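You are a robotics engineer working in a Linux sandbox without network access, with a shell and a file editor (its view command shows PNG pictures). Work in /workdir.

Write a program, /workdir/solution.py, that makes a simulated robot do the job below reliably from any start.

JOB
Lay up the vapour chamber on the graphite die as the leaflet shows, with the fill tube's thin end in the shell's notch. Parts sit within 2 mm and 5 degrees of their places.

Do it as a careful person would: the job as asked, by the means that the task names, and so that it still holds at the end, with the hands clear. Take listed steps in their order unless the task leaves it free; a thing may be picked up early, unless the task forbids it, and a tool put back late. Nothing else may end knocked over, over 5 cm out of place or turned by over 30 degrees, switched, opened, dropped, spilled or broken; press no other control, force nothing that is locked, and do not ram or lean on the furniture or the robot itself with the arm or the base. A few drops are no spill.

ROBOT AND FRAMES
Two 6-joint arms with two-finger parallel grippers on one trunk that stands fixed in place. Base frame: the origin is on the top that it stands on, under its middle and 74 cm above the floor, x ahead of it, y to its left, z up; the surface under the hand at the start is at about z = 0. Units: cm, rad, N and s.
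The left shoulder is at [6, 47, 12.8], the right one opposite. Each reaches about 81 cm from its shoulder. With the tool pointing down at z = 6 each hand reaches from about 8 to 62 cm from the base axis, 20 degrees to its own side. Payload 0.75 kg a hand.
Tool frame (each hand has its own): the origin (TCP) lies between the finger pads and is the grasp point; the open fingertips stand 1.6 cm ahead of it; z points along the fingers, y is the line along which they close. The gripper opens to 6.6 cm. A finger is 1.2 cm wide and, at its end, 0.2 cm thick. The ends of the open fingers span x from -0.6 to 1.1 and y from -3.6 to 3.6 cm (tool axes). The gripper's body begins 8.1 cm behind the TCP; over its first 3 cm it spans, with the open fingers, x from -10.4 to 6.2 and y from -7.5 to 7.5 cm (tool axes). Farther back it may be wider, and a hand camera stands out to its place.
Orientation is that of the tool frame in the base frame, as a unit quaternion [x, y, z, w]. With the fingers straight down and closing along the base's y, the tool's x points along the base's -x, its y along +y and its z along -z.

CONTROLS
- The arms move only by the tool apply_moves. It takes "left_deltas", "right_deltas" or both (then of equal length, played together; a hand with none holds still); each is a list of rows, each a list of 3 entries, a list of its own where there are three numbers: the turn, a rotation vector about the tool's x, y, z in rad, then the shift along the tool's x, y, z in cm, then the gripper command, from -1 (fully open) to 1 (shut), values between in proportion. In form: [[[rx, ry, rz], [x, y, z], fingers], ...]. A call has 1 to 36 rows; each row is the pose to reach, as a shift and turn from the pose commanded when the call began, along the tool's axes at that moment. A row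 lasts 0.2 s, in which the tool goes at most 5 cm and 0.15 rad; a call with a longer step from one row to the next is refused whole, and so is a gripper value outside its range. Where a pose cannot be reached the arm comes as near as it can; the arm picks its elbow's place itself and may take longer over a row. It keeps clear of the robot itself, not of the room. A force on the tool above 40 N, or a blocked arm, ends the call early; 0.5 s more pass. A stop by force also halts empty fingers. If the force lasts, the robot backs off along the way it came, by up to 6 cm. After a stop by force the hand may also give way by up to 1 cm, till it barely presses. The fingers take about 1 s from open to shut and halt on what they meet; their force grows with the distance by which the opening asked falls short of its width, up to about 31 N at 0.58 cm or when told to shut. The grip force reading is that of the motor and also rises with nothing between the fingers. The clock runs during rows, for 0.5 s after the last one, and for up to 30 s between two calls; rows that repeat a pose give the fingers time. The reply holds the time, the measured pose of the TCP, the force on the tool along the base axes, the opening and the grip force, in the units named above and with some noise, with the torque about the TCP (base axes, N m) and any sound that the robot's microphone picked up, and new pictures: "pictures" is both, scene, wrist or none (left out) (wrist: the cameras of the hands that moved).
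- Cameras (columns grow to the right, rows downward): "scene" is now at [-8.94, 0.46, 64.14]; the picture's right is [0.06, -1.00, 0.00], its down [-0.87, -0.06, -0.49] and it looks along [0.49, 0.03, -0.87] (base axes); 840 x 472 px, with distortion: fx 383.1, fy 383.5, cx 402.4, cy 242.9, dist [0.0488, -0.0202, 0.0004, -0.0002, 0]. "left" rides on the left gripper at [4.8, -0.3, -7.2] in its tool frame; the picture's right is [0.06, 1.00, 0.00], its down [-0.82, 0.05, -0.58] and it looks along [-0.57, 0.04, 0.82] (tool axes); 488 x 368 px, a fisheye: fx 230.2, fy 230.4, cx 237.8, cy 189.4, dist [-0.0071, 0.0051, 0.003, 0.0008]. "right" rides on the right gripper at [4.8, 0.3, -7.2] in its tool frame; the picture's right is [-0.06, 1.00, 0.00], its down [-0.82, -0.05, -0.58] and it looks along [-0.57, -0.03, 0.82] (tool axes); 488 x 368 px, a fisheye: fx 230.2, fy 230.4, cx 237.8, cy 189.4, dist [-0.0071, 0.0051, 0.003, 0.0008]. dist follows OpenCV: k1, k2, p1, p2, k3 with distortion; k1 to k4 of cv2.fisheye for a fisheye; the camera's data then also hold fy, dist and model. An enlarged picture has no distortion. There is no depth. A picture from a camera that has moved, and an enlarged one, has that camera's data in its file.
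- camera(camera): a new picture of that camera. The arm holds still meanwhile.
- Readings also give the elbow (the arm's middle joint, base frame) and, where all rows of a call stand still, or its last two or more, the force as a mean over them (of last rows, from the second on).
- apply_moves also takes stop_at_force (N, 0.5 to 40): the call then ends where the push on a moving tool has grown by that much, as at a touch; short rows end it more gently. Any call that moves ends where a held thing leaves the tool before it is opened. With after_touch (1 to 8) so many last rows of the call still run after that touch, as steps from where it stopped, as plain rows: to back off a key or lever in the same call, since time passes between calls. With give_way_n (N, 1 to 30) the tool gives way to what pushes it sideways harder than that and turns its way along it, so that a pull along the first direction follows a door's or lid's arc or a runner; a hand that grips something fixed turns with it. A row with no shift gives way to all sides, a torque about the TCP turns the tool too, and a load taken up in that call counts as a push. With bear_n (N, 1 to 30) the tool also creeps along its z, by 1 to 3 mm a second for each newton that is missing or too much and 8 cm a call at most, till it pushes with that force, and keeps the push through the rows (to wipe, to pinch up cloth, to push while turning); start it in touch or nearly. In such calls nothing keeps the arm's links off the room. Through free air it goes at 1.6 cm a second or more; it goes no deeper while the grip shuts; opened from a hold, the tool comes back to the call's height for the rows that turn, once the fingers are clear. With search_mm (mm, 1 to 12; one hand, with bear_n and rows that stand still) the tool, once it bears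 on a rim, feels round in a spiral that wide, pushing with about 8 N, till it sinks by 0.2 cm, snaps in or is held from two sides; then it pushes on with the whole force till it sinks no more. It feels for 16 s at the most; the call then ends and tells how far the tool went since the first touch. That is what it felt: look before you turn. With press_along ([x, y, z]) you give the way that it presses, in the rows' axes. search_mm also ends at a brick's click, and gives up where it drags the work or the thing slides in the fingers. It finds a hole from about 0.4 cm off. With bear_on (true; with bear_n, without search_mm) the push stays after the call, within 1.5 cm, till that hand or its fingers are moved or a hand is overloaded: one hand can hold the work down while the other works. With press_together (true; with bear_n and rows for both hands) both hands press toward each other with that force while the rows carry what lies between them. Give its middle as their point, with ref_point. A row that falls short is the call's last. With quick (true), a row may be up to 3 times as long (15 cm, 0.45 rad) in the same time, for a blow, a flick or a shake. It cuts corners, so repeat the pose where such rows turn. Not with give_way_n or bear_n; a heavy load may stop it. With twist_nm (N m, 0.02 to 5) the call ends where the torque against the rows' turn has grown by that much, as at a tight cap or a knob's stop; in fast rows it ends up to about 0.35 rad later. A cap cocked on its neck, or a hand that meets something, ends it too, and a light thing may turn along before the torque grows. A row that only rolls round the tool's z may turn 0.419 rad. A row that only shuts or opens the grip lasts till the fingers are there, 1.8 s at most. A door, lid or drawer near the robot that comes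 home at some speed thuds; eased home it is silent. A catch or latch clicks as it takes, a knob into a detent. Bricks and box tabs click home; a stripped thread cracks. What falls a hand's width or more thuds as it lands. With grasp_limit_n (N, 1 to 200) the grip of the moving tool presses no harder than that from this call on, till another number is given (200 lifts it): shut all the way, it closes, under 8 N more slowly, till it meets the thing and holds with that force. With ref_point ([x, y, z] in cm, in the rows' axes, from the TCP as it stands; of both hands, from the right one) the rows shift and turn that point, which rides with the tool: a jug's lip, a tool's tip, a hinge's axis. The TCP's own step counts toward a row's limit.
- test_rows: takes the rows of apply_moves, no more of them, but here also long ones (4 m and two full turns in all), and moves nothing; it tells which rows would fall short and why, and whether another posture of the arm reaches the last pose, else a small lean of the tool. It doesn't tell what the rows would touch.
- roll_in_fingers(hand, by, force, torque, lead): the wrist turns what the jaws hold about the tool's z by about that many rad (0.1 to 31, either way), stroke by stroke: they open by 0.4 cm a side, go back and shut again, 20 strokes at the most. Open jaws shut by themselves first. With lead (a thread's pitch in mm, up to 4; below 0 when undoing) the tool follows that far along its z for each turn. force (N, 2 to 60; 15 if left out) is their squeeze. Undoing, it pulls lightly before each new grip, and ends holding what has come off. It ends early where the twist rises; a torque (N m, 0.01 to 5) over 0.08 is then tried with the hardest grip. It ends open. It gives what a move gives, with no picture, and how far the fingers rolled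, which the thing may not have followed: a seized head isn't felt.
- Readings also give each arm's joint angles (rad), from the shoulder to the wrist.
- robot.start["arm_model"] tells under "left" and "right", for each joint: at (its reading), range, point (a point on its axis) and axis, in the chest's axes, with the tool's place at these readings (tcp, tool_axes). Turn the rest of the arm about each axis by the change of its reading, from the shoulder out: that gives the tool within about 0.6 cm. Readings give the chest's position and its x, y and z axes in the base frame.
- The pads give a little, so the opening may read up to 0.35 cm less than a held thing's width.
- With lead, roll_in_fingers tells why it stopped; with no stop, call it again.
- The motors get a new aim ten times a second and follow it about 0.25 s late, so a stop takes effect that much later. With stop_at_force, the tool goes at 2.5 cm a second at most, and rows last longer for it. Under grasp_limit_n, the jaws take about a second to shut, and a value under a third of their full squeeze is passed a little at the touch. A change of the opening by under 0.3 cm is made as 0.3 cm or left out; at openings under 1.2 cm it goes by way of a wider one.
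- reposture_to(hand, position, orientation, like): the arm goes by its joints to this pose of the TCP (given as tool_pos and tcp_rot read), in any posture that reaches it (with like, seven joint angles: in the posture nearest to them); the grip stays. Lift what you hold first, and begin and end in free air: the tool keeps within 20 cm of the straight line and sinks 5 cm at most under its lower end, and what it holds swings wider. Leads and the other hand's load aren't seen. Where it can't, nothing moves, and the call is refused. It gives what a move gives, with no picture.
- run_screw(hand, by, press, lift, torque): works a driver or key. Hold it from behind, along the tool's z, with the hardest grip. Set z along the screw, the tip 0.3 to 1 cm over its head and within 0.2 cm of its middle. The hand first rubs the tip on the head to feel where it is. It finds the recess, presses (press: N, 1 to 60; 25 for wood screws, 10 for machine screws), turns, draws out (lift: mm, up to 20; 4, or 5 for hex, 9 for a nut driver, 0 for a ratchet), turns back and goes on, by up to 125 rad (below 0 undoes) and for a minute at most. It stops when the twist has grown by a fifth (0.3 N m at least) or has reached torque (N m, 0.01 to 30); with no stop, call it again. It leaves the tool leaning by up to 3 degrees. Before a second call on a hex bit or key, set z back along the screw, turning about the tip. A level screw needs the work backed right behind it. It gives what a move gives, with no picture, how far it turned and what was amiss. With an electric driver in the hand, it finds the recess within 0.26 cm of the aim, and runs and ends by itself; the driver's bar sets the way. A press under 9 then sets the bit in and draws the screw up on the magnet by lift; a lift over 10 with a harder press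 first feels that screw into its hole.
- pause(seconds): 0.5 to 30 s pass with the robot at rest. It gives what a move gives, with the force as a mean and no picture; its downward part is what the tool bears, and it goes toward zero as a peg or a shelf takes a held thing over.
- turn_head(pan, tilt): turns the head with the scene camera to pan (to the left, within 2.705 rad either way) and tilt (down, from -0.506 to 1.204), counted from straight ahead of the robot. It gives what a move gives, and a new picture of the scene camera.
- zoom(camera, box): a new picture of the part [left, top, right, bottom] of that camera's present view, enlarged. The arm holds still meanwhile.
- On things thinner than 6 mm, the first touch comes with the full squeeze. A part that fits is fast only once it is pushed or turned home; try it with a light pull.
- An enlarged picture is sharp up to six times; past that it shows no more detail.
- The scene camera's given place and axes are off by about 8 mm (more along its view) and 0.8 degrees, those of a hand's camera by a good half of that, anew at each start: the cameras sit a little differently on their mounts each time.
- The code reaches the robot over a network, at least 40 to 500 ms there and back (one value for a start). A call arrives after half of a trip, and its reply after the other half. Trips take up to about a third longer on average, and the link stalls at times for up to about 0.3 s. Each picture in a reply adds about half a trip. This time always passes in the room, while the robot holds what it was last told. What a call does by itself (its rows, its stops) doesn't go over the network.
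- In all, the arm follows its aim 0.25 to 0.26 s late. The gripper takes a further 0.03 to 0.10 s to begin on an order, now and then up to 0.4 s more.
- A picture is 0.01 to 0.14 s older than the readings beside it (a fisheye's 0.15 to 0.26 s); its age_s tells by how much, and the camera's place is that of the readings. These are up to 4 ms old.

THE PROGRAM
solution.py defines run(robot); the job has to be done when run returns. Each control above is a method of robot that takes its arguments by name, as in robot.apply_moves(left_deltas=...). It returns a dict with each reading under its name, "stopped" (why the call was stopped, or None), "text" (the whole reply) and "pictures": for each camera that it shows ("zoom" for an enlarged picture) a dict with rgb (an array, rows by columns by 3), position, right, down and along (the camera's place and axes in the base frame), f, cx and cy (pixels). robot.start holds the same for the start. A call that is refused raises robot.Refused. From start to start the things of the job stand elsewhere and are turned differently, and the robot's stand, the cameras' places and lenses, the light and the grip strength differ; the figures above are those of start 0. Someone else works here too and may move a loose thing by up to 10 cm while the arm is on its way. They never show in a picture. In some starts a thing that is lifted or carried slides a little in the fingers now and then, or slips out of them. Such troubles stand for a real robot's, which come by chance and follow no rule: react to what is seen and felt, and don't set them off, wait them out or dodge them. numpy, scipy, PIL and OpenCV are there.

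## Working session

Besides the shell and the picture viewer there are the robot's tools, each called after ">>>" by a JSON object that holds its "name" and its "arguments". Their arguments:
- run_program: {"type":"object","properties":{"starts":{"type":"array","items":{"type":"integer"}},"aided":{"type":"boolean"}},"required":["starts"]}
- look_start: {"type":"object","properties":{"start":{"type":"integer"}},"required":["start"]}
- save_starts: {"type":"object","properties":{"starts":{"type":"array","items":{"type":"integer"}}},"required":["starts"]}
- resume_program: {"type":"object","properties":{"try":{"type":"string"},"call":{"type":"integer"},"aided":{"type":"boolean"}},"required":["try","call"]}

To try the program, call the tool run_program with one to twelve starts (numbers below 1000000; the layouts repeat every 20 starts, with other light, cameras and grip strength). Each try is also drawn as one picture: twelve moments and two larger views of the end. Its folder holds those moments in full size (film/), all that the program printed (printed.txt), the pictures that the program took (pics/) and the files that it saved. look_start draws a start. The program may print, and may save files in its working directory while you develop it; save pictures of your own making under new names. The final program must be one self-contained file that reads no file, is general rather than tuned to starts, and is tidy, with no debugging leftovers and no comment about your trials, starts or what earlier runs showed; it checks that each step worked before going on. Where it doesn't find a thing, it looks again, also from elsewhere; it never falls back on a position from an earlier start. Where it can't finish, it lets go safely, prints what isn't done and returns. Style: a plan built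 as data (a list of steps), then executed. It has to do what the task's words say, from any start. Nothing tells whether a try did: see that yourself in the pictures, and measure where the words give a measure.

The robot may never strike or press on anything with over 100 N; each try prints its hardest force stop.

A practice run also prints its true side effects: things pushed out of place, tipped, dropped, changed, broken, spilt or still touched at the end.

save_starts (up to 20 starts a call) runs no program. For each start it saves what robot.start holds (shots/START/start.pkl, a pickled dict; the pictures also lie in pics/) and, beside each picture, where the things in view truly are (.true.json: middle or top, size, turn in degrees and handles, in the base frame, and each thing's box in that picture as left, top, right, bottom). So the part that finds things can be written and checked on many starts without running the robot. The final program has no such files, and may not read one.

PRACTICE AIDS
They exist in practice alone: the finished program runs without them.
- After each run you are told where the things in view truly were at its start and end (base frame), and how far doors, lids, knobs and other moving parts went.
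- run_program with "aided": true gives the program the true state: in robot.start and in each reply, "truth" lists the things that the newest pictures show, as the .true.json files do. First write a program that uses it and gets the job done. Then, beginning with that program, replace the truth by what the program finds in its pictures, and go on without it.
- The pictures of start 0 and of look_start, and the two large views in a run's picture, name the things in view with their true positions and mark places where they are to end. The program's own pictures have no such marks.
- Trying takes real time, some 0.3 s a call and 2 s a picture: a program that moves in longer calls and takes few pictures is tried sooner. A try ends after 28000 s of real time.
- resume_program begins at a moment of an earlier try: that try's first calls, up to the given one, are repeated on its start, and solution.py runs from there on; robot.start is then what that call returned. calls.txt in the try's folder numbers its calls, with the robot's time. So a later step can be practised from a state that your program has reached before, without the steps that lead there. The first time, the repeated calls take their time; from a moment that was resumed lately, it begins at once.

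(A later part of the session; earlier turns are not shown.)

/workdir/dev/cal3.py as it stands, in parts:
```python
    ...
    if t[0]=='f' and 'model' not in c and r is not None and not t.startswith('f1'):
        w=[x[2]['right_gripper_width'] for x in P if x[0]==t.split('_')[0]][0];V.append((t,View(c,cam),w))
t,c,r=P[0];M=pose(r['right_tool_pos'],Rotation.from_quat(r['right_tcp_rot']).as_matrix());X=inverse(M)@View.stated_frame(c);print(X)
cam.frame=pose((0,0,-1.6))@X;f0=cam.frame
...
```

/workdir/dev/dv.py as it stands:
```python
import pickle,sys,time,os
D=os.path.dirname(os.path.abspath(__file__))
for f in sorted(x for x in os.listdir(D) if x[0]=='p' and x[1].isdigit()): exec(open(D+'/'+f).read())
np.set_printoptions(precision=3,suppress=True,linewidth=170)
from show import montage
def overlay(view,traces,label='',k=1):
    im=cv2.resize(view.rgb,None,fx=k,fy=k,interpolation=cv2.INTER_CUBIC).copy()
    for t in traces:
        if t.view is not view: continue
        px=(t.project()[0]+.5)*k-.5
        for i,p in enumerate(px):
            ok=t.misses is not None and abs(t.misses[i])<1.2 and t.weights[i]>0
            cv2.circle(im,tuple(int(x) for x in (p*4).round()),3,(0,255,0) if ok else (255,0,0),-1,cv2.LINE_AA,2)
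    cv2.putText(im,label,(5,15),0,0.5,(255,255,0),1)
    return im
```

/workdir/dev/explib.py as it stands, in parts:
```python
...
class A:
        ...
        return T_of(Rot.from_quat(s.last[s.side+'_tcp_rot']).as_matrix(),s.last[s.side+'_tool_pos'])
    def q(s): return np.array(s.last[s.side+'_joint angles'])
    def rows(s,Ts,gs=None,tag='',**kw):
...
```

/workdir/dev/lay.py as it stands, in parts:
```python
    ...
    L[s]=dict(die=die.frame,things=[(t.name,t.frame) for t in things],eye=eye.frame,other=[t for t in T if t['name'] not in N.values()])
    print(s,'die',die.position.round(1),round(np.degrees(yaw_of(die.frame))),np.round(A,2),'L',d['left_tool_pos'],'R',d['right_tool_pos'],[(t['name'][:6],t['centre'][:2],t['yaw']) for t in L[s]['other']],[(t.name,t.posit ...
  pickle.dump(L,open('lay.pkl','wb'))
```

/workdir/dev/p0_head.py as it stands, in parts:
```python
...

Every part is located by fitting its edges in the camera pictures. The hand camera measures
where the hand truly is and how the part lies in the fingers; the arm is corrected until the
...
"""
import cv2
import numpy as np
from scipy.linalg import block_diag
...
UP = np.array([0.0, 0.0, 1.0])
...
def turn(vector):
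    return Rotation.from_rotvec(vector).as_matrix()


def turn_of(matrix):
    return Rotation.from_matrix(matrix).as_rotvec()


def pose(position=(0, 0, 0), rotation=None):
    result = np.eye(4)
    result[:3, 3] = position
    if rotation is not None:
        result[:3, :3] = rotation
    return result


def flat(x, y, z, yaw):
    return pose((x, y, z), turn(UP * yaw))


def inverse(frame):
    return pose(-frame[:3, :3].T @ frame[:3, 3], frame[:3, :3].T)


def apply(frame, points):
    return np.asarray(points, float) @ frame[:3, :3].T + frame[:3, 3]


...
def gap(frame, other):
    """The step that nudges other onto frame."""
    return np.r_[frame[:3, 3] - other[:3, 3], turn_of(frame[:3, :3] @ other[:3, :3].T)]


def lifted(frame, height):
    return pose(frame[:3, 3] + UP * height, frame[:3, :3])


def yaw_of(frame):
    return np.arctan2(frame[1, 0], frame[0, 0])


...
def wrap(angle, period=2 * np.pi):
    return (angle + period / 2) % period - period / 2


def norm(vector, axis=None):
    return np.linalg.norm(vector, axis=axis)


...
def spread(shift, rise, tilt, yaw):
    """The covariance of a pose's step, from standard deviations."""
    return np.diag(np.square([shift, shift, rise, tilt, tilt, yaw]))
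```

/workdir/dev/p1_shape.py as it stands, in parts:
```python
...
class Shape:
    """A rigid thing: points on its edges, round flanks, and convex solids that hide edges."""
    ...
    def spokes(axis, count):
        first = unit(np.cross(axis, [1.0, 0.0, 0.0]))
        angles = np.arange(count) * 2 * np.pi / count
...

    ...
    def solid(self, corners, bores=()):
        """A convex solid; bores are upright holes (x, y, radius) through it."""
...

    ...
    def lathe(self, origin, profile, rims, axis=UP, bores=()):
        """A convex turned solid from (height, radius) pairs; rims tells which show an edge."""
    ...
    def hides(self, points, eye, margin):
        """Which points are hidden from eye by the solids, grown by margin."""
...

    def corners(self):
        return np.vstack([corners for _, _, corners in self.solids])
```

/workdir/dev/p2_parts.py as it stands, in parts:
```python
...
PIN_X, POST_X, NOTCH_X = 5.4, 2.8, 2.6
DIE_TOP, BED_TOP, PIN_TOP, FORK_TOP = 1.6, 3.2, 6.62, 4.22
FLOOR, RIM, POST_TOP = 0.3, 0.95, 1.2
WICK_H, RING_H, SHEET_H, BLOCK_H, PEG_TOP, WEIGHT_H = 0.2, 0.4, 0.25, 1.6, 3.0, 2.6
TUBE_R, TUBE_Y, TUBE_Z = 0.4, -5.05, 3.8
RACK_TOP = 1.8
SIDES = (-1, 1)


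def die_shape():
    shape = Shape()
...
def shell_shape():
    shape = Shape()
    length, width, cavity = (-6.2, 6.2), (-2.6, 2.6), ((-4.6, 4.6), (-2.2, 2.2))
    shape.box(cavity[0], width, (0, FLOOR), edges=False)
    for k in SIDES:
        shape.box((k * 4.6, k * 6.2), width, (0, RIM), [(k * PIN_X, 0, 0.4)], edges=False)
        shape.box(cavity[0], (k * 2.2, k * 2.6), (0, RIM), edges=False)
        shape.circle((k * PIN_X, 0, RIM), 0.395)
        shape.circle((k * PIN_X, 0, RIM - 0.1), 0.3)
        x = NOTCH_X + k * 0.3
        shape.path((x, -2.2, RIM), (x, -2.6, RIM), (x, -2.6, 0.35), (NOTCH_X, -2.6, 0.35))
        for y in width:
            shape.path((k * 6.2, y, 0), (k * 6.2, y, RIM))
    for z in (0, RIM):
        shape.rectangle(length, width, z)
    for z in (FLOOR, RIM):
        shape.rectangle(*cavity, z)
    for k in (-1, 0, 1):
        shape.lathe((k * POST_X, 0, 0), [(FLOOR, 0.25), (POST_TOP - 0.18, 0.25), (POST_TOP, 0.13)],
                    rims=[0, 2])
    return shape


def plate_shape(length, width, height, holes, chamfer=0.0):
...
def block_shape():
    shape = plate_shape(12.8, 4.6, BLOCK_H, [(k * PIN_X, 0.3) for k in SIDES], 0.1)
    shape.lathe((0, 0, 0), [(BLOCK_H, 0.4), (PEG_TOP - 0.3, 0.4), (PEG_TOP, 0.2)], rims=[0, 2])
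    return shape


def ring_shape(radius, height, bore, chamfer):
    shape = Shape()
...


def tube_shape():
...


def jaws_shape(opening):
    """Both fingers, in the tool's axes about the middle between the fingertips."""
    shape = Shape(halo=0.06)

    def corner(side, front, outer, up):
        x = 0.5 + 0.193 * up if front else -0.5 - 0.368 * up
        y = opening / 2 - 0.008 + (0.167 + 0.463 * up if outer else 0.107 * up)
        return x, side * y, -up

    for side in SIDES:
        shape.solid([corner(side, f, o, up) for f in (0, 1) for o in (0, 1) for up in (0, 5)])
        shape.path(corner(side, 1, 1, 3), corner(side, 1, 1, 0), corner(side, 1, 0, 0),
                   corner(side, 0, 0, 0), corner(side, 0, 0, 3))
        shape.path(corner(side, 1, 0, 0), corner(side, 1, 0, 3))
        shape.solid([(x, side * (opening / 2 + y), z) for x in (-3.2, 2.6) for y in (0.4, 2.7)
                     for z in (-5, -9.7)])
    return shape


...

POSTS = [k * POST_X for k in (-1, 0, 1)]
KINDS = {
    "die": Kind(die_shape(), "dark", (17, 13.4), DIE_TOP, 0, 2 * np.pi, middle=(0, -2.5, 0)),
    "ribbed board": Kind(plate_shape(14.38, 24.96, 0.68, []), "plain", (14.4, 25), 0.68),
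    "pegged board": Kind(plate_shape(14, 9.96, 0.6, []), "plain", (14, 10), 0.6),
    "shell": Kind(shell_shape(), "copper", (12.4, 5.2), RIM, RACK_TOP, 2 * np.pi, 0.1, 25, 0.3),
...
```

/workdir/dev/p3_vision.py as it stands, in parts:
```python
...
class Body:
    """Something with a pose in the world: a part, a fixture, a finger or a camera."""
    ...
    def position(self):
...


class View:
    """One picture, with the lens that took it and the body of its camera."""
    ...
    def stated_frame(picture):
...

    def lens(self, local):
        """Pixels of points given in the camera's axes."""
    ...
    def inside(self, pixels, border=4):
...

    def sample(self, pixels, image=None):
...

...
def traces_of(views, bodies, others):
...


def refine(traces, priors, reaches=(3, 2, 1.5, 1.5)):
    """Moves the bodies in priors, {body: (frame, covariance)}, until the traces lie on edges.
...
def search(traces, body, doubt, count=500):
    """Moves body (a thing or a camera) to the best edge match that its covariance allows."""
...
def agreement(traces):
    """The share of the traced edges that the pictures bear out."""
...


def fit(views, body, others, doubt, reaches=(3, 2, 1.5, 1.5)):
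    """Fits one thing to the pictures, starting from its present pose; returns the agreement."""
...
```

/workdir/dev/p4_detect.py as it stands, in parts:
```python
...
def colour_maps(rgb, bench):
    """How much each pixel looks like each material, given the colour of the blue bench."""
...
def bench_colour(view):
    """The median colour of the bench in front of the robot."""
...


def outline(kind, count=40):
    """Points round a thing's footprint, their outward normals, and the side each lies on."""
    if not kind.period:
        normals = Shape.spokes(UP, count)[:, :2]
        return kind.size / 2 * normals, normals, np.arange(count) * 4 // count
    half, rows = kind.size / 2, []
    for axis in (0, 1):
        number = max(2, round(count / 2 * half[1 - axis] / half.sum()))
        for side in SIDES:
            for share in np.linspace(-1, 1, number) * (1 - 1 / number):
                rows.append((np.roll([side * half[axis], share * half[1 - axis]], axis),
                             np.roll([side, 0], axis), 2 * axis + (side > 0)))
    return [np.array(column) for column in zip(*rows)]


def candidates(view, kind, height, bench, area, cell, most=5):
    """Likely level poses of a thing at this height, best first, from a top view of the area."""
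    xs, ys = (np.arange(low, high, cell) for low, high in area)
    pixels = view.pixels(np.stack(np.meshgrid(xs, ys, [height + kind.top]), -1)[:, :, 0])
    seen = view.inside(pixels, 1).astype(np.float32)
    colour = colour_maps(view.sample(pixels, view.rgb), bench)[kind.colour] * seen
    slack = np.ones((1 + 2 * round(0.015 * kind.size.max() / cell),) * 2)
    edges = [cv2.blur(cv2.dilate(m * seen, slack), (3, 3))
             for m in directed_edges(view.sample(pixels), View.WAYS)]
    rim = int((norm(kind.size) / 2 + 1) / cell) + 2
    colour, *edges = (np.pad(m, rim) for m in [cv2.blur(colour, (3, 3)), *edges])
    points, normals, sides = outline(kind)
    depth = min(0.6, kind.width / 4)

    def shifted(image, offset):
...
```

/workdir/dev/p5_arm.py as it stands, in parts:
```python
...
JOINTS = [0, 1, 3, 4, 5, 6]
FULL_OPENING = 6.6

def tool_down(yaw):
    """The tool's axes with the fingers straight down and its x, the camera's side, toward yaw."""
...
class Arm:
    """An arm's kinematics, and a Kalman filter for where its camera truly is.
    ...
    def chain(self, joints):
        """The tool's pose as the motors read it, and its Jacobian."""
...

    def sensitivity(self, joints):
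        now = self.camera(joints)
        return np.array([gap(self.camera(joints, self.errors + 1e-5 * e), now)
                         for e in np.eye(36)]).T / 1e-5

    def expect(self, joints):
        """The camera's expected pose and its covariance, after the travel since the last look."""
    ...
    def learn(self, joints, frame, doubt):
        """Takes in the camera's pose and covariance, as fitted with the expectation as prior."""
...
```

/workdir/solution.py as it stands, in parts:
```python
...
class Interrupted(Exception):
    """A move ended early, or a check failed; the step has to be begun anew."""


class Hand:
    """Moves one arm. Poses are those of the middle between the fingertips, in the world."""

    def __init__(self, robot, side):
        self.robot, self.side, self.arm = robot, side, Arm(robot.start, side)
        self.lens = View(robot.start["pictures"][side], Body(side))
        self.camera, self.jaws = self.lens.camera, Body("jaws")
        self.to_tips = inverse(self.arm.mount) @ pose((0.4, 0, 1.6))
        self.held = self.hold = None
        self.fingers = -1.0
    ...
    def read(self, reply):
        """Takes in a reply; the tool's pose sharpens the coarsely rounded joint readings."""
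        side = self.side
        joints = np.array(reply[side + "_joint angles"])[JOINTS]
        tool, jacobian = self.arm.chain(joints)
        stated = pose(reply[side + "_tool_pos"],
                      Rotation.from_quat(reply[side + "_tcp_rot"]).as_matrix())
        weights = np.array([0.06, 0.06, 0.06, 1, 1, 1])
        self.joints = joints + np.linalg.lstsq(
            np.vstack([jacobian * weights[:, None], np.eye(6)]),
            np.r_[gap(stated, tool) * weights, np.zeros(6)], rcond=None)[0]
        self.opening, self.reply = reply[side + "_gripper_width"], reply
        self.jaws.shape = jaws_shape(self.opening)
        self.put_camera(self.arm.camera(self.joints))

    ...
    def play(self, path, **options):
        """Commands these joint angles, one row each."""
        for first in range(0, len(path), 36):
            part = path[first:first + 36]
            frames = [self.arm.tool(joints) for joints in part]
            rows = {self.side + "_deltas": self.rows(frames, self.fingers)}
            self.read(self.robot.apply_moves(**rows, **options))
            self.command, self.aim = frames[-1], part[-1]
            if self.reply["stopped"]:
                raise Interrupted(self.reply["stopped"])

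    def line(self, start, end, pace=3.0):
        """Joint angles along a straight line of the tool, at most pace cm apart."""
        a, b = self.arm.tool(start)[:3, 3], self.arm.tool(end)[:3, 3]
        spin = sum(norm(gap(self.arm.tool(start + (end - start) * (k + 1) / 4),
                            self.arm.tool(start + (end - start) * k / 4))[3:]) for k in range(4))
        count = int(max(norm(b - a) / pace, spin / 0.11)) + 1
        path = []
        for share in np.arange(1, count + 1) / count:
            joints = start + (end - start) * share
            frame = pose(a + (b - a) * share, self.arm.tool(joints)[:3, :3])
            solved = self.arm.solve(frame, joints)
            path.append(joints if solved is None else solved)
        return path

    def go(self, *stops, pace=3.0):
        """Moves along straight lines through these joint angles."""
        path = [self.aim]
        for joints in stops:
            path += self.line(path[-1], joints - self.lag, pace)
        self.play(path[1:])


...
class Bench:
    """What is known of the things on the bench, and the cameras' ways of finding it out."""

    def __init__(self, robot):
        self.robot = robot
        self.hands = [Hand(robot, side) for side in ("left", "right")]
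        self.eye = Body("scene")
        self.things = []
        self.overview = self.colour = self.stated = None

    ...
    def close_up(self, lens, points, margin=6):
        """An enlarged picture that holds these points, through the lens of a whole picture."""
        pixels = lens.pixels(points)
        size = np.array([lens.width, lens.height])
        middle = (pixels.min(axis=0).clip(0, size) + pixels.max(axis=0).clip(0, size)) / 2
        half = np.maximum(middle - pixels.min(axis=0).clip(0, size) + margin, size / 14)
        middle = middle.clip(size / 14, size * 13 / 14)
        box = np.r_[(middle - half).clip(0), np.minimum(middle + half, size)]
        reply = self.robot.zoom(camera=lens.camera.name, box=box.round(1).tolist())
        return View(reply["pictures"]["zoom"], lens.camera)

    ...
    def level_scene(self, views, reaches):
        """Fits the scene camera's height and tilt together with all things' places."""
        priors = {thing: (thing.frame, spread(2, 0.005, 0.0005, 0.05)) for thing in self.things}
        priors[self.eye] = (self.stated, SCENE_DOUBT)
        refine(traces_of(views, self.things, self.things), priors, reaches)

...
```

```bash
cd /workdir/dev; python - <<'E'
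import re
s=open('p2_parts.py').read()
a=s.index('def jaws_shape');
s=s[:a]+'''def finger_corner(opening, side, front, outer, up):
    """A point on a finger's edge, in the tool's axes about the middle between the fingertips."""
    x = 0.5 + 0.193 * up if front else -0.5 - 0.368 * up
    y = opening / 2 - 0.008 + (0.167 + 0.463 * up if outer else 0.107 * up)
    return x, side * y, -up


def finger_points(opening, heights):
    return np.array([finger_corner(opening, side, front, outer, up)
                     for side in SIDES for front in (0, 1) for outer in (0, 1) for up in heights])


def jaws_shape(opening):
    shape = Shape(halo=0.06)
    for side in SIDES:
        corner = partial(finger_corner, opening, side)
        shape.solid([corner(f, o, up) for f in (0, 1) for o in (0, 1) for up in (0, 5)])
        shape.path(corner(1, 1, 3), corner(1, 1, 0), corner(1, 0, 0), corner(0, 0, 0),
                   corner(0, 0, 3))
        shape.path(corner(1, 0, 0), corner(1, 0, 3))
        shape.solid([(x, side * (opening / 2 + y), z) for x in (-3.2, 2.6) for y in (0.4, 2.7)
                     for z in (-5, -9.7)])
    return shape


@dataclass
class Kind:
    """How a sort of thing looks, and how it is held."""
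    shape: Shape
    colour: str
    size: tuple                 # its footprint
    top: float                  # the height of its upper face
    period: float = np.pi       # its symmetry about z; 0 if it is round
    rest: float = 0.0           # the height at which it lies ready
    grip: tuple = (0, 0, 0)     # where the fingertips take it
    squeeze: float = 0.0
    mass: float = 0.0
    middle: tuple = (0, 0, 0)   # the middle of its footprint

    @property
    def width(self):
        return min(self.size)


POSTS = [k * POST_X for k in (-1, 0, 1)]
PIN_HOLES = [(k * PIN_X, 0.3) for k in SIDES]
KINDS = {
    "die": Kind(die_shape(), "dark", (17, 13.4), DIE_TOP, 2 * np.pi, middle=(0, -2.5, 0)),
    "ribbed board": Kind(plate_shape(14.38, 24.96, 0.68, []), "plain", (14.4, 25), 0.68),
    "pegged board": Kind(plate_shape(14, 9.96, 0.6, []), "plain", (14, 10), 0.6),
    "shell": Kind(shell_shape(), "copper", (12.4, 5.2), RIM, 2 * np.pi, RACK_TOP,
                  grip=(0, 0, 0.05), squeeze=25, mass=0.3),
    "sheet": Kind(plate_shape(12.4, 5.2, SHEET_H, [(x, 0.345) for x in POSTS] + PIN_HOLES),
                  "copper", (12.4, 5.2), SHEET_H, np.pi, RACK_TOP,
                  grip=(0, 0, -0.3), squeeze=15, mass=0.14),
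    "wick": Kind(plate_shape(8.9, 4.0, WICK_H, [(x, 0.33) for x in POSTS]),
                 "copper", (8.9, 4.0), WICK_H, np.pi, RACK_TOP,
                 grip=(0, 0, -0.2), squeeze=10, mass=0.03),
    "block": Kind(block_shape(), "dark", (12.8, 4.6), BLOCK_H,
                  grip=(0, 0, 0.6), squeeze=25, mass=0.17),
    "weight": Kind(ring_shape(2.5, WEIGHT_H, 0.455, 0.15), "metal", (5, 5), WEIGHT_H, 0,
                   grip=(0, 0, 1.2), squeeze=30, mass=0.39),
    "ring": Kind(ring_shape(0.795, RING_H, 0.3, 0.08), "copper", (1.6, 1.6), RING_H, 0, RACK_TOP,
                 grip=(0, 0, -0.12), squeeze=10),
    "tube": Kind(tube_shape(), "copper", (0.8, 5.7), 0, 2 * np.pi, RACK_TOP + TUBE_R,
                 grip=(0, -0.35, -0.45), squeeze=12),
}
'''
s=s.replace("plate_shape(12.8, 4.6, BLOCK_H, [(k * PIN_X, 0.3) for k in SIDES], 0.1)","plate_shape(12.8, 4.6, BLOCK_H, PIN_HOLES, 0.1)")
s=s.replace('POSTS = [k * POST_X for k in (-1, 0, 1)]\nPIN_HOLES = [(k * PIN_X, 0.3) for k in SIDES]\nKINDS','KINDS')
s=s.replace('SIDES = (-1, 1)\n','SIDES = (-1, 1)\nPOSTS = [k * POST_X for k in (-1, 0, 1)]\nPIN_HOLES = [(k * PIN_X, 0.3) for k in SIDES]\n')
s=s.replace('''    for k in (-1, 0, 1):
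        shape.lathe((k * POST_X, 0, 0), [(FLOOR''','''    for x in POSTS:
        shape.lathe((x, 0, 0), [(FLOOR''')
open('p2_parts.py','w').write(s)
s=open('p0_head.py').read()
s=s.replace('import cv2\n','from dataclasses import dataclass\nfrom functools import partial\nfrom itertools import product\n\nimport cv2\n')
open('p0_head.py','w').write(s)
s=open('p4_detect.py').read()
s=s.replace("    if not kind.period:\n        normals = Shape.spokes(UP, count)[:, :2]\n        return kind.size / 2 * normals, normals, np.arange(count) * 4 // count\n    half, rows = kind.size / 2, []",
"    half, rows = np.array(kind.size) / 2, []\n    if not kind.period:\n        normals = Shape.spokes(UP, count)[:, :2]\n        return half * normals, normals, np.arange(count) * 4 // count")
s=s.replace('kind.size.max()','max(kind.size)')
open('p4_detect.py','w').write(s)
s=open('p1_shape.py').read()
s=s.replace('''    def corners(self):''','''    def distance(self, points):
        """How near the points come to the solids; below zero if one lies inside."""
        return min((points @ planes[:, :3].T + planes[:, 3]).max(axis=1).min()
                   for planes, _, _ in self.solids)

    def corners(self):''')
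open('p1_shape.py','w').write(s)
s=open('p5_arm.py').read()
s=s.replace('''    def sensitivity(self''','''    def posture(self, frame):
        """Rough joint angles, elbow up, for a tool that points downward at frame."""
        offset = frame[:3, 3] - self.pivots[0]
        joints = np.array([np.arctan2(offset[1], offset[0]) * self.axes[0, 2], 0, 1.4, 0, 1.7, 0])
        tool, jacobian = self.chain(joints)
        joints[5] = wrap(yaw_of(frame) - yaw_of(tool)) * np.sign(jacobian[5, 5])
        return joints

    def allows(self, joints, margin=0.05):
        return joints is not None and bool(
            ((joints > self.limits[:, 0] + margin) & (joints < self.limits[:, 1] - margin)).all())

    def sensitivity(self''')
open('p5_arm.py','w').write(s)
E
cat > p6_hand.py <<'E'


class Interrupted(Exception):
    """A move ended early, or a check failed; the step has to be begun anew."""


class Hand:
    """Moves one arm. Poses are those of the middle between the fingertips, in the world."""

    # A stroke starts this far off in the joints that a descent leaves still, to free their friction.
    SWAY = np.array([0.016, 0, 0, -0.025, 0, 0.035])

    def __init__(self, robot, side):
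        self.robot, self.side, self.arm = robot, side, Arm(robot.start, side)
        self.lens = View(robot.start["pictures"][side], Body(side))
        self.camera, self.jaws = self.lens.camera, Body("jaws")
        self.to_tips = inverse(self.arm.mount) @ pose((0.3, 0, 1.6))
        self.held = self.hold = None
        self.fingers, self.parked = -1.0, False
        self.lag = np.zeros(6)
        self.read(robot.start)
        self.command, self.aim = self.arm.tool(self.joints), self.joints

    def read(self, reply):
        """Takes in a reply; the tool's pose sharpens the coarsely rounded joint readings."""
        side = self.side
        joints = np.array(reply[side + "_joint angles"])[JOINTS]
        tool, jacobian = self.arm.chain(joints)
        stated = pose(reply[side + "_tool_pos"],
                      Rotation.from_quat(reply[side + "_tcp_rot"]).as_matrix())
        weights = np.array([0.06, 0.06, 0.06, 1, 1, 1])
        self.joints = joints + np.linalg.lstsq(
            np.vstack([jacobian * weights[:, None], np.eye(6)]),
            np.r_[gap(stated, tool) * weights, np.zeros(6)], rcond=None)[0]
        self.opening = reply[side + "_gripper_width"]
        self.jaws.shape = jaws_shape(self.opening)
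        self.put_camera(self.arm.camera(self.joints))

    def put_camera(self, frame):
        self.camera.frame, self.jaws.frame = frame, frame @ self.to_tips
        if self.held:
            self.held.frame = self.jaws.frame @ self.hold

    def tips(self, joints):
        return self.arm.camera(joints) @ self.to_tips

    def solve(self, frame, joints=None):
        """The joint angles that bring the fingertips to frame, or None if there are none."""
        joints = self.arm.solve(frame, self.arm.posture(frame) if joints is None else joints,
                                self.tips)
        return joints if self.arm.allows(joints) else None

    def reach(self, frame, joints=None):
        joints = self.solve(frame, joints)
        if joints is None:
            raise Interrupted(f"the {self.side} arm cannot reach there")
        return joints

    def rows(self, frames):
        steps = [inverse(self.command) @ frame for frame in frames]
        return {self.side + "_deltas": [[turn_of(step[:3, :3]).tolist(), step[:3, 3].tolist(),
                                         self.fingers] for step in steps]}

    def play(self, path, **options):
        """Commands these joint angles, one row each."""
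        self.parked = False
        for first in range(0, len(path), 36):
            part = path[first:first + 36]
            frames = [self.arm.tool(joints) for joints in part]
            reply = self.robot.apply_moves(**self.rows(frames), **options)
            self.read(reply)
            self.aim = self.joints if reply["stopped"] else part[-1]
            self.command = self.arm.tool(self.aim)
            if reply["stopped"]:
                raise Interrupted(reply["stopped"])

    def line(self, start, end, pace=3.0):
        """Joint angles along a straight line of the tool, at most pace cm apart."""
        a, b = self.arm.tool(start)[:3, 3], self.arm.tool(end)[:3, 3]
        spin = sum(norm(gap(self.arm.tool(start + (end - start) * (k + 1) / 4),
                            self.arm.tool(start + (end - start) * k / 4))[3:]) for k in range(4))
        count = int(max(norm(b - a) / pace, spin / 0.11)) + 1
        path = []
        for share in np.arange(1, count + 1) / count:
            joints = start + (end - start) * share
            frame = pose(a + (b - a) * share, self.arm.tool(joints)[:3, :3])
            solved = self.arm.solve(frame, joints)
            path.append(joints if solved is None else solved)
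        return path

    def go(self, *stops, pace=3.0):
        """Moves along straight lines through these joint angles."""
        path = [self.aim]
        for joints in stops:
            path += self.line(path[-1], joints - self.lag, pace)
        self.play(path[1:])

    def shift(self, height, pace=0.6):
        """Moves the aim straight up or down, keeping its lead over the joints."""
        change = self.reach(lifted(self.jaws.frame, height), self.joints) - self.joints
        self.play(self.line(self.aim, self.aim + change, pace))

    def rise(self, height):
        """Lifts the fingertips straight up to this height, or as far as the arm reaches."""
        for _ in range(3):
            missing = height - self.jaws.position[2]
            while missing > 0.5 and self.solve(lifted(self.jaws.frame, missing + 1),
                                               self.joints) is None:
                missing -= 1
            if missing > 0.5:
                self.shift(missing, pace=1.5)

    def stroke(self, frame, gain=0.6):
        """Arrives at frame from above, briskly and always alike, and learns how the joints lag."""
        joints = self.reach(frame, self.joints)
        back = self.reach(lifted(frame, 1.5), joints) - joints + self.SWAY
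        path = [joints + back * share - self.lag for share in (1, 1, 0.5, 0)]
        self.play(self.line(self.aim, path[0], 2.0) + path[1:])
        self.lag = self.lag + gain * (self.joints - joints).clip(-0.02, 0.02)

    def grip(self, opening, **options):
        self.fingers = float(np.clip(1 - 2 * opening / FULL_OPENING, -1, 1))
        self.play([self.aim] * 2, **options)

    def repose(self, joints):
        """Goes to these joint angles by an absolute order, so that the aim is known exactly."""
        tool = self.arm.tool(joints)
        self.read(self.robot.reposture_to(
            hand=self.side, position=tool[:3, 3].tolist(), like=np.insert(joints, 2, 0).tolist(),
            orientation=Rotation.from_matrix(tool[:3, :3]).as_quat().tolist()))
        self.command, self.aim = tool, joints

    def park(self):
        """Takes the hand aside, in front of its shoulder and out of the scene camera's view."""
        if not self.parked:
            frame = pose(self.arm.pivots[1] + (20, 0, 14), tool_down(np.pi))
            joints = self.arm.solve(frame, self.arm.posture(frame))
            self.rise(TRAVEL_HEIGHT)
            self.go(joints)
            self.repose(joints)
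            self.parked = True
E
sed -i 's/^FULL_OPENING = 6.6/FULL_OPENING = 6.6\nTRAVEL_HEIGHT = 12.0/' p5_arm.py
cat > p7_bench.py <<'E'


# ---------------------------------------------------------------- the bench

FIXTURES = ["die", "ribbed board", "pegged board"]
PARTS = ["shell", "sheet", "wick", "block", "weight", "ring", "ring", "ring", "tube"]
BENCH_AREA = ((-12, 68), (-58, 58))
LEVEL = spread(0.3, 0.01, 0.001, 0.03)
SCENE_DOUBT = spread(0.8, 1.2, 0.015, 0.01)
SEEN = 0.3


class Thing(Body):
    """A thing on the bench; doubt is how far it may lie from its frame, unless it is fixed."""

    def __init__(self, name, frame):
        super().__init__(name, KINDS[name].shape, frame)
        self.kind, self.fixed = KINDS[name], name == "die"
        self.doubt = spread(0.15, 0.01, 0.001, 0.015)

    def extent(self):
        return apply(self.frame, self.shape.corners())


class Bench:
    """What is known of the things on the bench, and the cameras' ways of finding it out."""

    def __init__(self, robot):
        self.robot = robot
        self.hands = [Hand(robot, side) for side in ("left", "right")]
        self.eye = Body("scene")
        self.things, self.close_ups = [], []
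        self.overview = self.colour = self.stated = None

    def named(self, name):
        return [thing for thing in self.things if thing.name == name]

    def solids(self):
        return self.things + [hand.jaws for hand in self.hands]

    def picture(self, camera):
        return View(self.robot.camera(camera=camera.name)["pictures"][camera.name], camera)

    def close_up(self, lens, points, margin=6):
        """An enlarged picture that holds these points, through the lens of a whole picture."""
        pixels = lens.pixels(points)
        size = np.array([lens.width, lens.height])
        middle = (pixels.min(axis=0).clip(0, size) + pixels.max(axis=0).clip(0, size)) / 2
        half = np.maximum(middle - pixels.min(axis=0).clip(0, size) + margin, size / 14)
        middle = middle.clip(size / 14, size * 13 / 14)
        box = np.r_[(middle - half).clip(0), np.minimum(middle + half, size)]
        reply = self.robot.zoom(camera=lens.camera.name, box=box.round(1).tolist())
        return View(reply["pictures"]["zoom"], lens.camera)

    def scene_close_up(self, thing):
        """An enlarged scene picture of the thing; one of this survey is used again if it will do."""
        for view in self.close_ups:
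            if (view.focal[0] > 4 * self.overview.focal[0]
                    and view.inside(view.pixels(thing.extent()), 15).all()):
                return view
        self.close_ups.append(self.close_up(self.overview, thing.extent()))
        return self.close_ups[-1]

    def guesses(self, view, name, height, area=BENCH_AREA, cell=0.2):
        """For each of the likeliest free places in this view, the ways the thing may lie there."""
        kind = KINDS[name]
        found = [(score, frame) for score, frame in candidates(view, kind, height, self.colour,
                                                               area, cell, 7)
                 if not any(norm(other.position[:2] - frame[:2, 3]) < other.kind.width / 2
                            for other in self.things if other.name in PARTS and name in PARTS)]
        yaws = (0, np.pi) if kind.period > np.pi else (0,)
        return [[Thing(name, frame @ flat(0, 0, 0, yaw) @ inverse(pose(kind.middle)))
                 for yaw in yaws] for score, frame in found[:3] if score > 0.75 * found[0][0]]

    def best_fit(self, views, things, doubt=LEVEL):
        scores = [fit(views, thing, self.solids(), doubt) for thing in things]
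        return max(scores), things[int(np.argmax(scores))]

    def level_scene(self, views, reaches):
        """Fits the scene camera's height and tilt together with all things' places."""
        priors = {thing: (thing.frame, spread(2, 0.005, 0.0005, 0.05)) for thing in self.things}
        priors[self.eye] = (self.stated, SCENE_DOUBT)
        refine(traces_of(views, self.things, self.things), priors, reaches)

    def find(self, name):
        kind, sources = KINDS[name], [(self.overview, BENCH_AREA, 0.2)]
        if kind.width < 2:
            for board in self.named("pegged board"):
                area = np.array([board.extent().min(axis=0), board.extent().max(axis=0)]).T[:2]
                sources.insert(0, (self.scene_close_up(board), area, 0.06))
        for view, area, cell in sources:
            fits = [self.best_fit([self.scene_close_up(things[0])], things)
                    for things in self.guesses(view, name, kind.rest, area, cell)]
            score, thing = max(fits, key=lambda pair: pair[0], default=(0, None))
            if score > SEEN:
                self.things.append(thing)
                return thing
        return None

    def survey(self):
        picture = self.robot.camera(camera="scene")["pictures"]["scene"]
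        first = self.stated is None
        if first:
            self.eye.frame = self.stated = View.stated_frame(picture)
        self.overview, self.close_ups = View(picture, self.eye), []
        self.colour = bench_colour(self.overview)
        if first:
            for name in FIXTURES:
                guesses = self.guesses(self.overview, name, 0)
                self.things.append(self.best_fit([self.overview], guesses[0])[1])
            self.level_scene([self.overview], (4, 3, 3, 2, 2))
        self.things = [thing for thing in self.things if (thing.fixed and not first) or
                       fit([self.scene_close_up(thing)], thing, self.things,
                           spread(0.15, 0.01, 0.001, 0.01)) > SEEN]
        if first:
            self.level_scene(self.close_ups, (4, 3, 2, 2))
        for name in FIXTURES + PARTS:
            if len(self.named(name)) < (FIXTURES + PARTS).count(name):
                self.find(name)

    def calibrate(self, hand):
        """Measures where the fingertips are in the hand's camera."""
        jaws = hand.jaws
        view = self.close_up(hand.lens, apply(jaws.frame, finger_points(hand.opening, [0, 1])), 12)
        score = fit([view], jaws, [], spread(0.4, 0.4, 0.008, 0.008), (5, 3, 2, 1.5))
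        if score > SEEN:
            hand.to_tips = inverse(hand.camera.frame) @ jaws.frame
        return score

    def place_camera(self, hand, views, doubt, expected):
        """Fits the hand's camera and the things round it; returns its covariance and the traces."""
        camera = hand.camera
        near = [thing for thing in self.things if thing is not hand.held
                and norm(thing.position - hand.jaws.position) < 28]
        search(traces_of(views[-1:], near, self.solids()), camera, doubt)
        hand.put_camera(camera.frame)
        traces = traces_of(views, near, self.solids())
        priors = {camera: expected}
        if len(views) > 1:
            priors.update({t: (t.frame, t.doubt) for t in near if not t.fixed})
        found = refine(traces, priors)[:6, :6]
        hand.put_camera(camera.frame)
        return found, traces

    def look(self, hand, points):
        """Finds where the hand truly is, with a close-up of these points; returns the pictures."""
        expected = hand.arm.expect(hand.joints)
        hand.put_camera(expected[0])
        views = [self.picture(hand.camera)]
        self.place_camera(hand, views, 2 * expected[1], expected)
        views.append(self.close_up(hand.lens, points))
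        if hand.held:
            self.check_hold(hand, views[1:])
        found, traces = self.place_camera(hand, views, spread(0.03, 0.03, 0.002, 0.002), expected)
        if agreement(traces) < 0.2:
            hand.put_camera(expected[0])
            raise Interrupted("the hand camera does not see what it should")
        hand.arm.learn(hand.joints, hand.camera.frame, found)
        return views

    def check_hold(self, hand, views):
        """Measures how the part lies in the fingers."""
        part, axes = hand.held, np.kron(np.eye(2), hand.jaws.frame[:3, :3])
        for slip in (1, 5):
            hand.put_camera(hand.camera.frame)
            doubt = np.diag(np.square([0.1 * slip, 0.05, 0.1 * slip, 0.015, 0.03 * slip, 0.01]))
            if fit(views, part, self.solids(), axes @ doubt @ axes.T) > SEEN:
                hand.hold = inverse(hand.jaws.frame) @ part.frame
                return
        raise Interrupted(f"the {part.name} is not in the fingers")
E
cat > p8_grasp.py <<'E'


# ---------------------------------------------------------------- choosing a grasp

LEANS = (0, 0.2, -0.2, 0.4, -0.4, 0.55, -0.55)
GRIPPER_BODY = np.array([(x, y, -10) for x in np.linspace(-10.7, 6.2, 5)
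                         for y in np.linspace(-7.5, 7.5, 5)])


@dataclass
class Grasp:
    """A way to move a part: the hand, its fingertips in the part's frame, and both ends' turns."""
    cost: float
    hand: Hand
    tips: np.ndarray
    at_pick: np.ndarray
    at_seat: np.ndarray


def likenesses(name):
    """The turns that leave a part looking the same."""
    if name == "tube":
        return [pose(rotation=turn([0, roll, 0])) for roll in (0, 0.25, -0.25, 0.45, -0.45)]
    return [flat(0, 0, 0, yaw) for yaw in np.arange(0, 6.2, KINDS[name].period or np.pi / 8)]


def grips(kind, lean):
    """Fingertip poses in a part's frame: closing across it, leaning about the closing line."""
    across = np.pi / 2 if kind.size[1] > kind.size[0] else 0
    return [pose(kind.grip + UP * 0.25 * abs(lean), tool_down(across + yaw) @ turn([0, lean, 0]))
            for yaw in ((0, np.pi) if kind.period > np.pi else (0,))]


def openings(kind):
    """How wide the fingers are before they take a part, and after they let go of it."""
    return min(FULL_OPENING, max(kind.width + 2, 3.6)), min(FULL_OPENING, kind.width + 1.2)


def clutter(bench, tips):
    """The share of the gripper's body that would stand over something unknown."""
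    view = bench.overview
    ground = apply(tips, GRIPPER_BODY) * [1, 1, 0]
    colours = view.sample(view.pixels(ground[None]), view.rgb)
    unknown = colour_maps(colours, bench.colour)["plain"][0] > 0.5
    for thing in bench.things:
        back = inverse(thing.frame)
        unknown &= ~thing.shape.hides(apply(back, ground), apply(back, view.camera.position), 1.0)
    return unknown.mean()


def site_cost(bench, hand, part, tips, opening):
    """How awkward it is to have the fingertips there, and to come and go from above."""
    low = hand.solve(tips)
    high = None if low is None else hand.solve(lifted(tips, TRAVEL_HEIGHT - tips[2, 3]), low)
    if high is None or not hand.arm.allows(high, 0.25) or not hand.arm.allows(low, 0.25):
        return np.inf
    points = apply(lifted(tips, 0.35), finger_points(opening, np.arange(0, 5, 0.3)))
    room = min(other.shape.distance(apply(inverse(other.frame), points))
               for other in bench.things if other is not part)
    return (3 * np.arccos(-tips[2, 2].clip(-1, 1)) + 3 * max(0, 0.7 - high[2]) + 0.05 * abs(low[5])
            + 10 * max(0, 0.3 - room) + 4 * clutter(bench, tips))


def choose_grasp(bench, part, seat):
    """The easiest grasp with which one hand can both take the part and set it on its seat."""
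    best = None
    for lean, hand in product(LEANS, bench.hands):
        if best and best.cost < 6 * abs(lean):
            break
        for tips in grips(part.kind, lean):
            ends = [min(((site_cost(bench, hand, part, frame @ same @ tips, opening), same)
                         for same in likenesses(part.name)), key=lambda pair: pair[0])
                    for frame, opening in zip((part.frame, seat), openings(part.kind))]
            cost = ends[0][0] + ends[1][0]
            if cost < (best.cost if best else np.inf):
                best = Grasp(cost, hand, tips, ends[0][1], ends[1][1])
    if best is None:
        raise Interrupted(f"no hand reaches both the {part.name} and its place")
    return best
E
cat > t2.py <<'E'
from dv import *
L=pickle.load(open('lay.pkl','rb'))
class R: pass
SE={'shell':(0,0,3.2),'wick':(0,0,3.5),'ring':(2.8,0,3.7),'tube':(2.6,-5.05,3.8),'sheet':(0,0,4.15),'block':(0,0,4.4),'weight':(0,0,6)}
for s in range(int(sys.argv[1]),int(sys.argv[2])):
    r=R();r.start=pickle.load(open(f'../shots/{s}/start.pkl','rb'));b=Bench(r);b.eye.frame=L[s]['eye'];b.overview=View(r.start['pictures']['scene'],b.eye);b.colour=bench_colour(b.overview)
    b.things=[Thing('die',L[s]['die'])]+[Thing(n,f) for n,f in L[s]['things']];o=[];t0=time.time()
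    for n in SE:
        p=b.named(n)[0];seat=L[s]['die']@pose(SE[n])
        try:
            g=choose_grasp(b,p,seat);A=p.frame@g.at_pick@g.tips;B=seat@g.at_seat@g.tips
            o.append('%s %s %.1f %d/%d'%(n[:4],g.hand.side[0],g.cost,np.degrees(np.arccos(-A[2,2].clip(-1,1))),np.degrees(np.arccos(-B[2,2].clip(-1,1)))))
        except Interrupted as e: o.append(n+' NONE')
        p.frame=seat
    print(s,' | '.join(o),'%.0fs'%(time.time()-t0),flush=True)
E
export OMP_NUM_THREADS=1 OPENBLAS_NUM_THREADS=1; python t2.py 0 10 > /tmp/a.txt 2>&1 & python t2.py 10 20 > /tmp/b.txt 2>&1; wait; cat /tmp/a.txt /tmp/b.txt
```

```text
0 shel l 0.0 0/0 | wick l 3.1 0/0 | ring r 0.7 0/0 | tube r 0.1 0/0 | shee l 0.1 0/0 | bloc r 0.4 0/0 | weig r 0.3 0/0 2s
1 shel l 0.0 0/0 | wick l 3.1 0/0 | ring l 0.7 0/0 | tube r 0.1 0/0 | shee l 0.1 0/0 | bloc r 1.6 11/11 | weig r 1.5 11/11 3s
2 shel l 0.0 0/0 | wick l 3.1 0/0 | ring r 0.7 0/0 | tube r 0.1 0/0 | shee l 0.1 0/0 | bloc r 0.1 0/0 | weig r 0.4 0/0 2s
3 shel l 0.0 0/0 | wick l 3.1 0/0 | ring l 0.7 0/0 | tube r 0.9 0/14 | shee l 0.1 0/0 | bloc r 2.4 22/22 | weig l 0.2 0/0 3s
4 shel l 1.3 11/11 | wick l 4.4 11/11 | ring r 1.1 0/0 | tube r 0.1 0/0 | shee l 1.6 11/11 | bloc r 1.3 11/11 | weig r 1.4 11/11 5s
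5 shel l 0.0 0/0 | wick l 3.1 0/0 | ring r 0.7 0/0 | tube r 0.1 0/0 | shee l 0.1 0/0 | bloc r 0.1 0/0 | weig r 0.2 0/0 2s
6 shel l 0.0 0/0 | wick l 3.1 0/0 | ring r 0.7 0/0 | tube r 0.1 0/0 | shee l 0.0 0/0 | bloc r 0.1 0/0 | weig r 0.1 0/0 2s
7 shel l 0.7 0/0 | wick l 3.6 0/0 | ring r 0.7 0/0 | tube r 0.1 0/0 | shee l 0.3 0/0 | bloc r 0.1 0/0 | weig r 0.5 0/0 2s
8 shel l 0.0 0/0 | wick l 3.1 0/0 | ring r 0.7 0/0 | tube r 0.3 0/0 | shee l 0.1 0/0 | bloc r 0.1 0/0 | weig r 0.0 0/0 2s
9 shel l 0.0 0/0 | wick l 3.1 0/0 | ring l 0.7 0/0 | tube l 0.1 0/0 | shee l 0.1 0/0 | bloc r 3.8 31/31 | weig r 3.4 31/31 7s
10 shel l 0.1 0/0 | wick l 3.2 0/0 | ring r 0.7 0/0 | tube r 0.1 0/0 | shee l 0.1 0/0 | bloc r 0.0 0/0 | weig r 0.1 0/0 2s
11 shel l 0.0 0/0 | wick l 3.1 0/0 | ring r 0.7 0/0 | tube r 0.1 0/0 | shee l 0.1 0/0 | bloc r 0.1 0/0 | weig r 0.6 0/0 2s
12 shel l 0.4 0/0 | wick l 3.3 0/0 | ring r 0.7 0/0 | tube r 0.3 0/0 | shee l 0.3 0/0 | bloc r 0.2 0/0 | weig r 0.2 0/0 2s
13 shel l 0.1 0/0 | wick l 3.2 0/0 | ring r 0.7 0/0 | tube r 0.1 0/0 | shee l 0.1 0/0 | bloc r 0.1 0/0 | weig r 0.3 0/0 2s
14 shel l 0.1 0/0 | wick l 3.1 0/0 | ring r 0.7 0/0 | tube r 0.1 0/0 | shee l 0.1 0/0 | bloc r 0.2 0/0 | weig l 0.1 0/0 2s
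15 shel l 0.0 0/0 | wick l 3.1 0/0 | ring r 0.7 0/0 | tube r 0.1 0/0 | shee l 0.0 0/0 | bloc r 0.1 0/0 | weig r 0.3 0/0 2s
16 shel l 1.3 11/11 | wick l 4.4 11/11 | ring r 1.7 0/0 | tube r 0.2 0/0 | shee l 1.3 11/11 | bloc r 1.3 11/11 | weig l 1.3 11/11 7s
17 shel l 2.5 22/22 | wick l 5.6 22/22 | ring r 0.7 0/0 | tube r 0.1 0/0 | shee l 2.5 22/22 | bloc r 0.0 0/0 | weig r 0.0 0/0 3s
18 shel l 0.4 0/0 | wick l 3.3 0/0 | ring r 0.7 0/0 | tube r 0.2 0/0 | shee l 0.3 0/0 | bloc r 0.1 0/0 | weig l 0.6 0/0 2s
19 shel l 1.6 11/11 | wick l 4.7 11/11 | ring r 0.7 0/0 | tube r 0.1 0/0 | shee l 1.6 11/11 | bloc r 0.1 0/0 | weig l 1.7 11/11 5s
```

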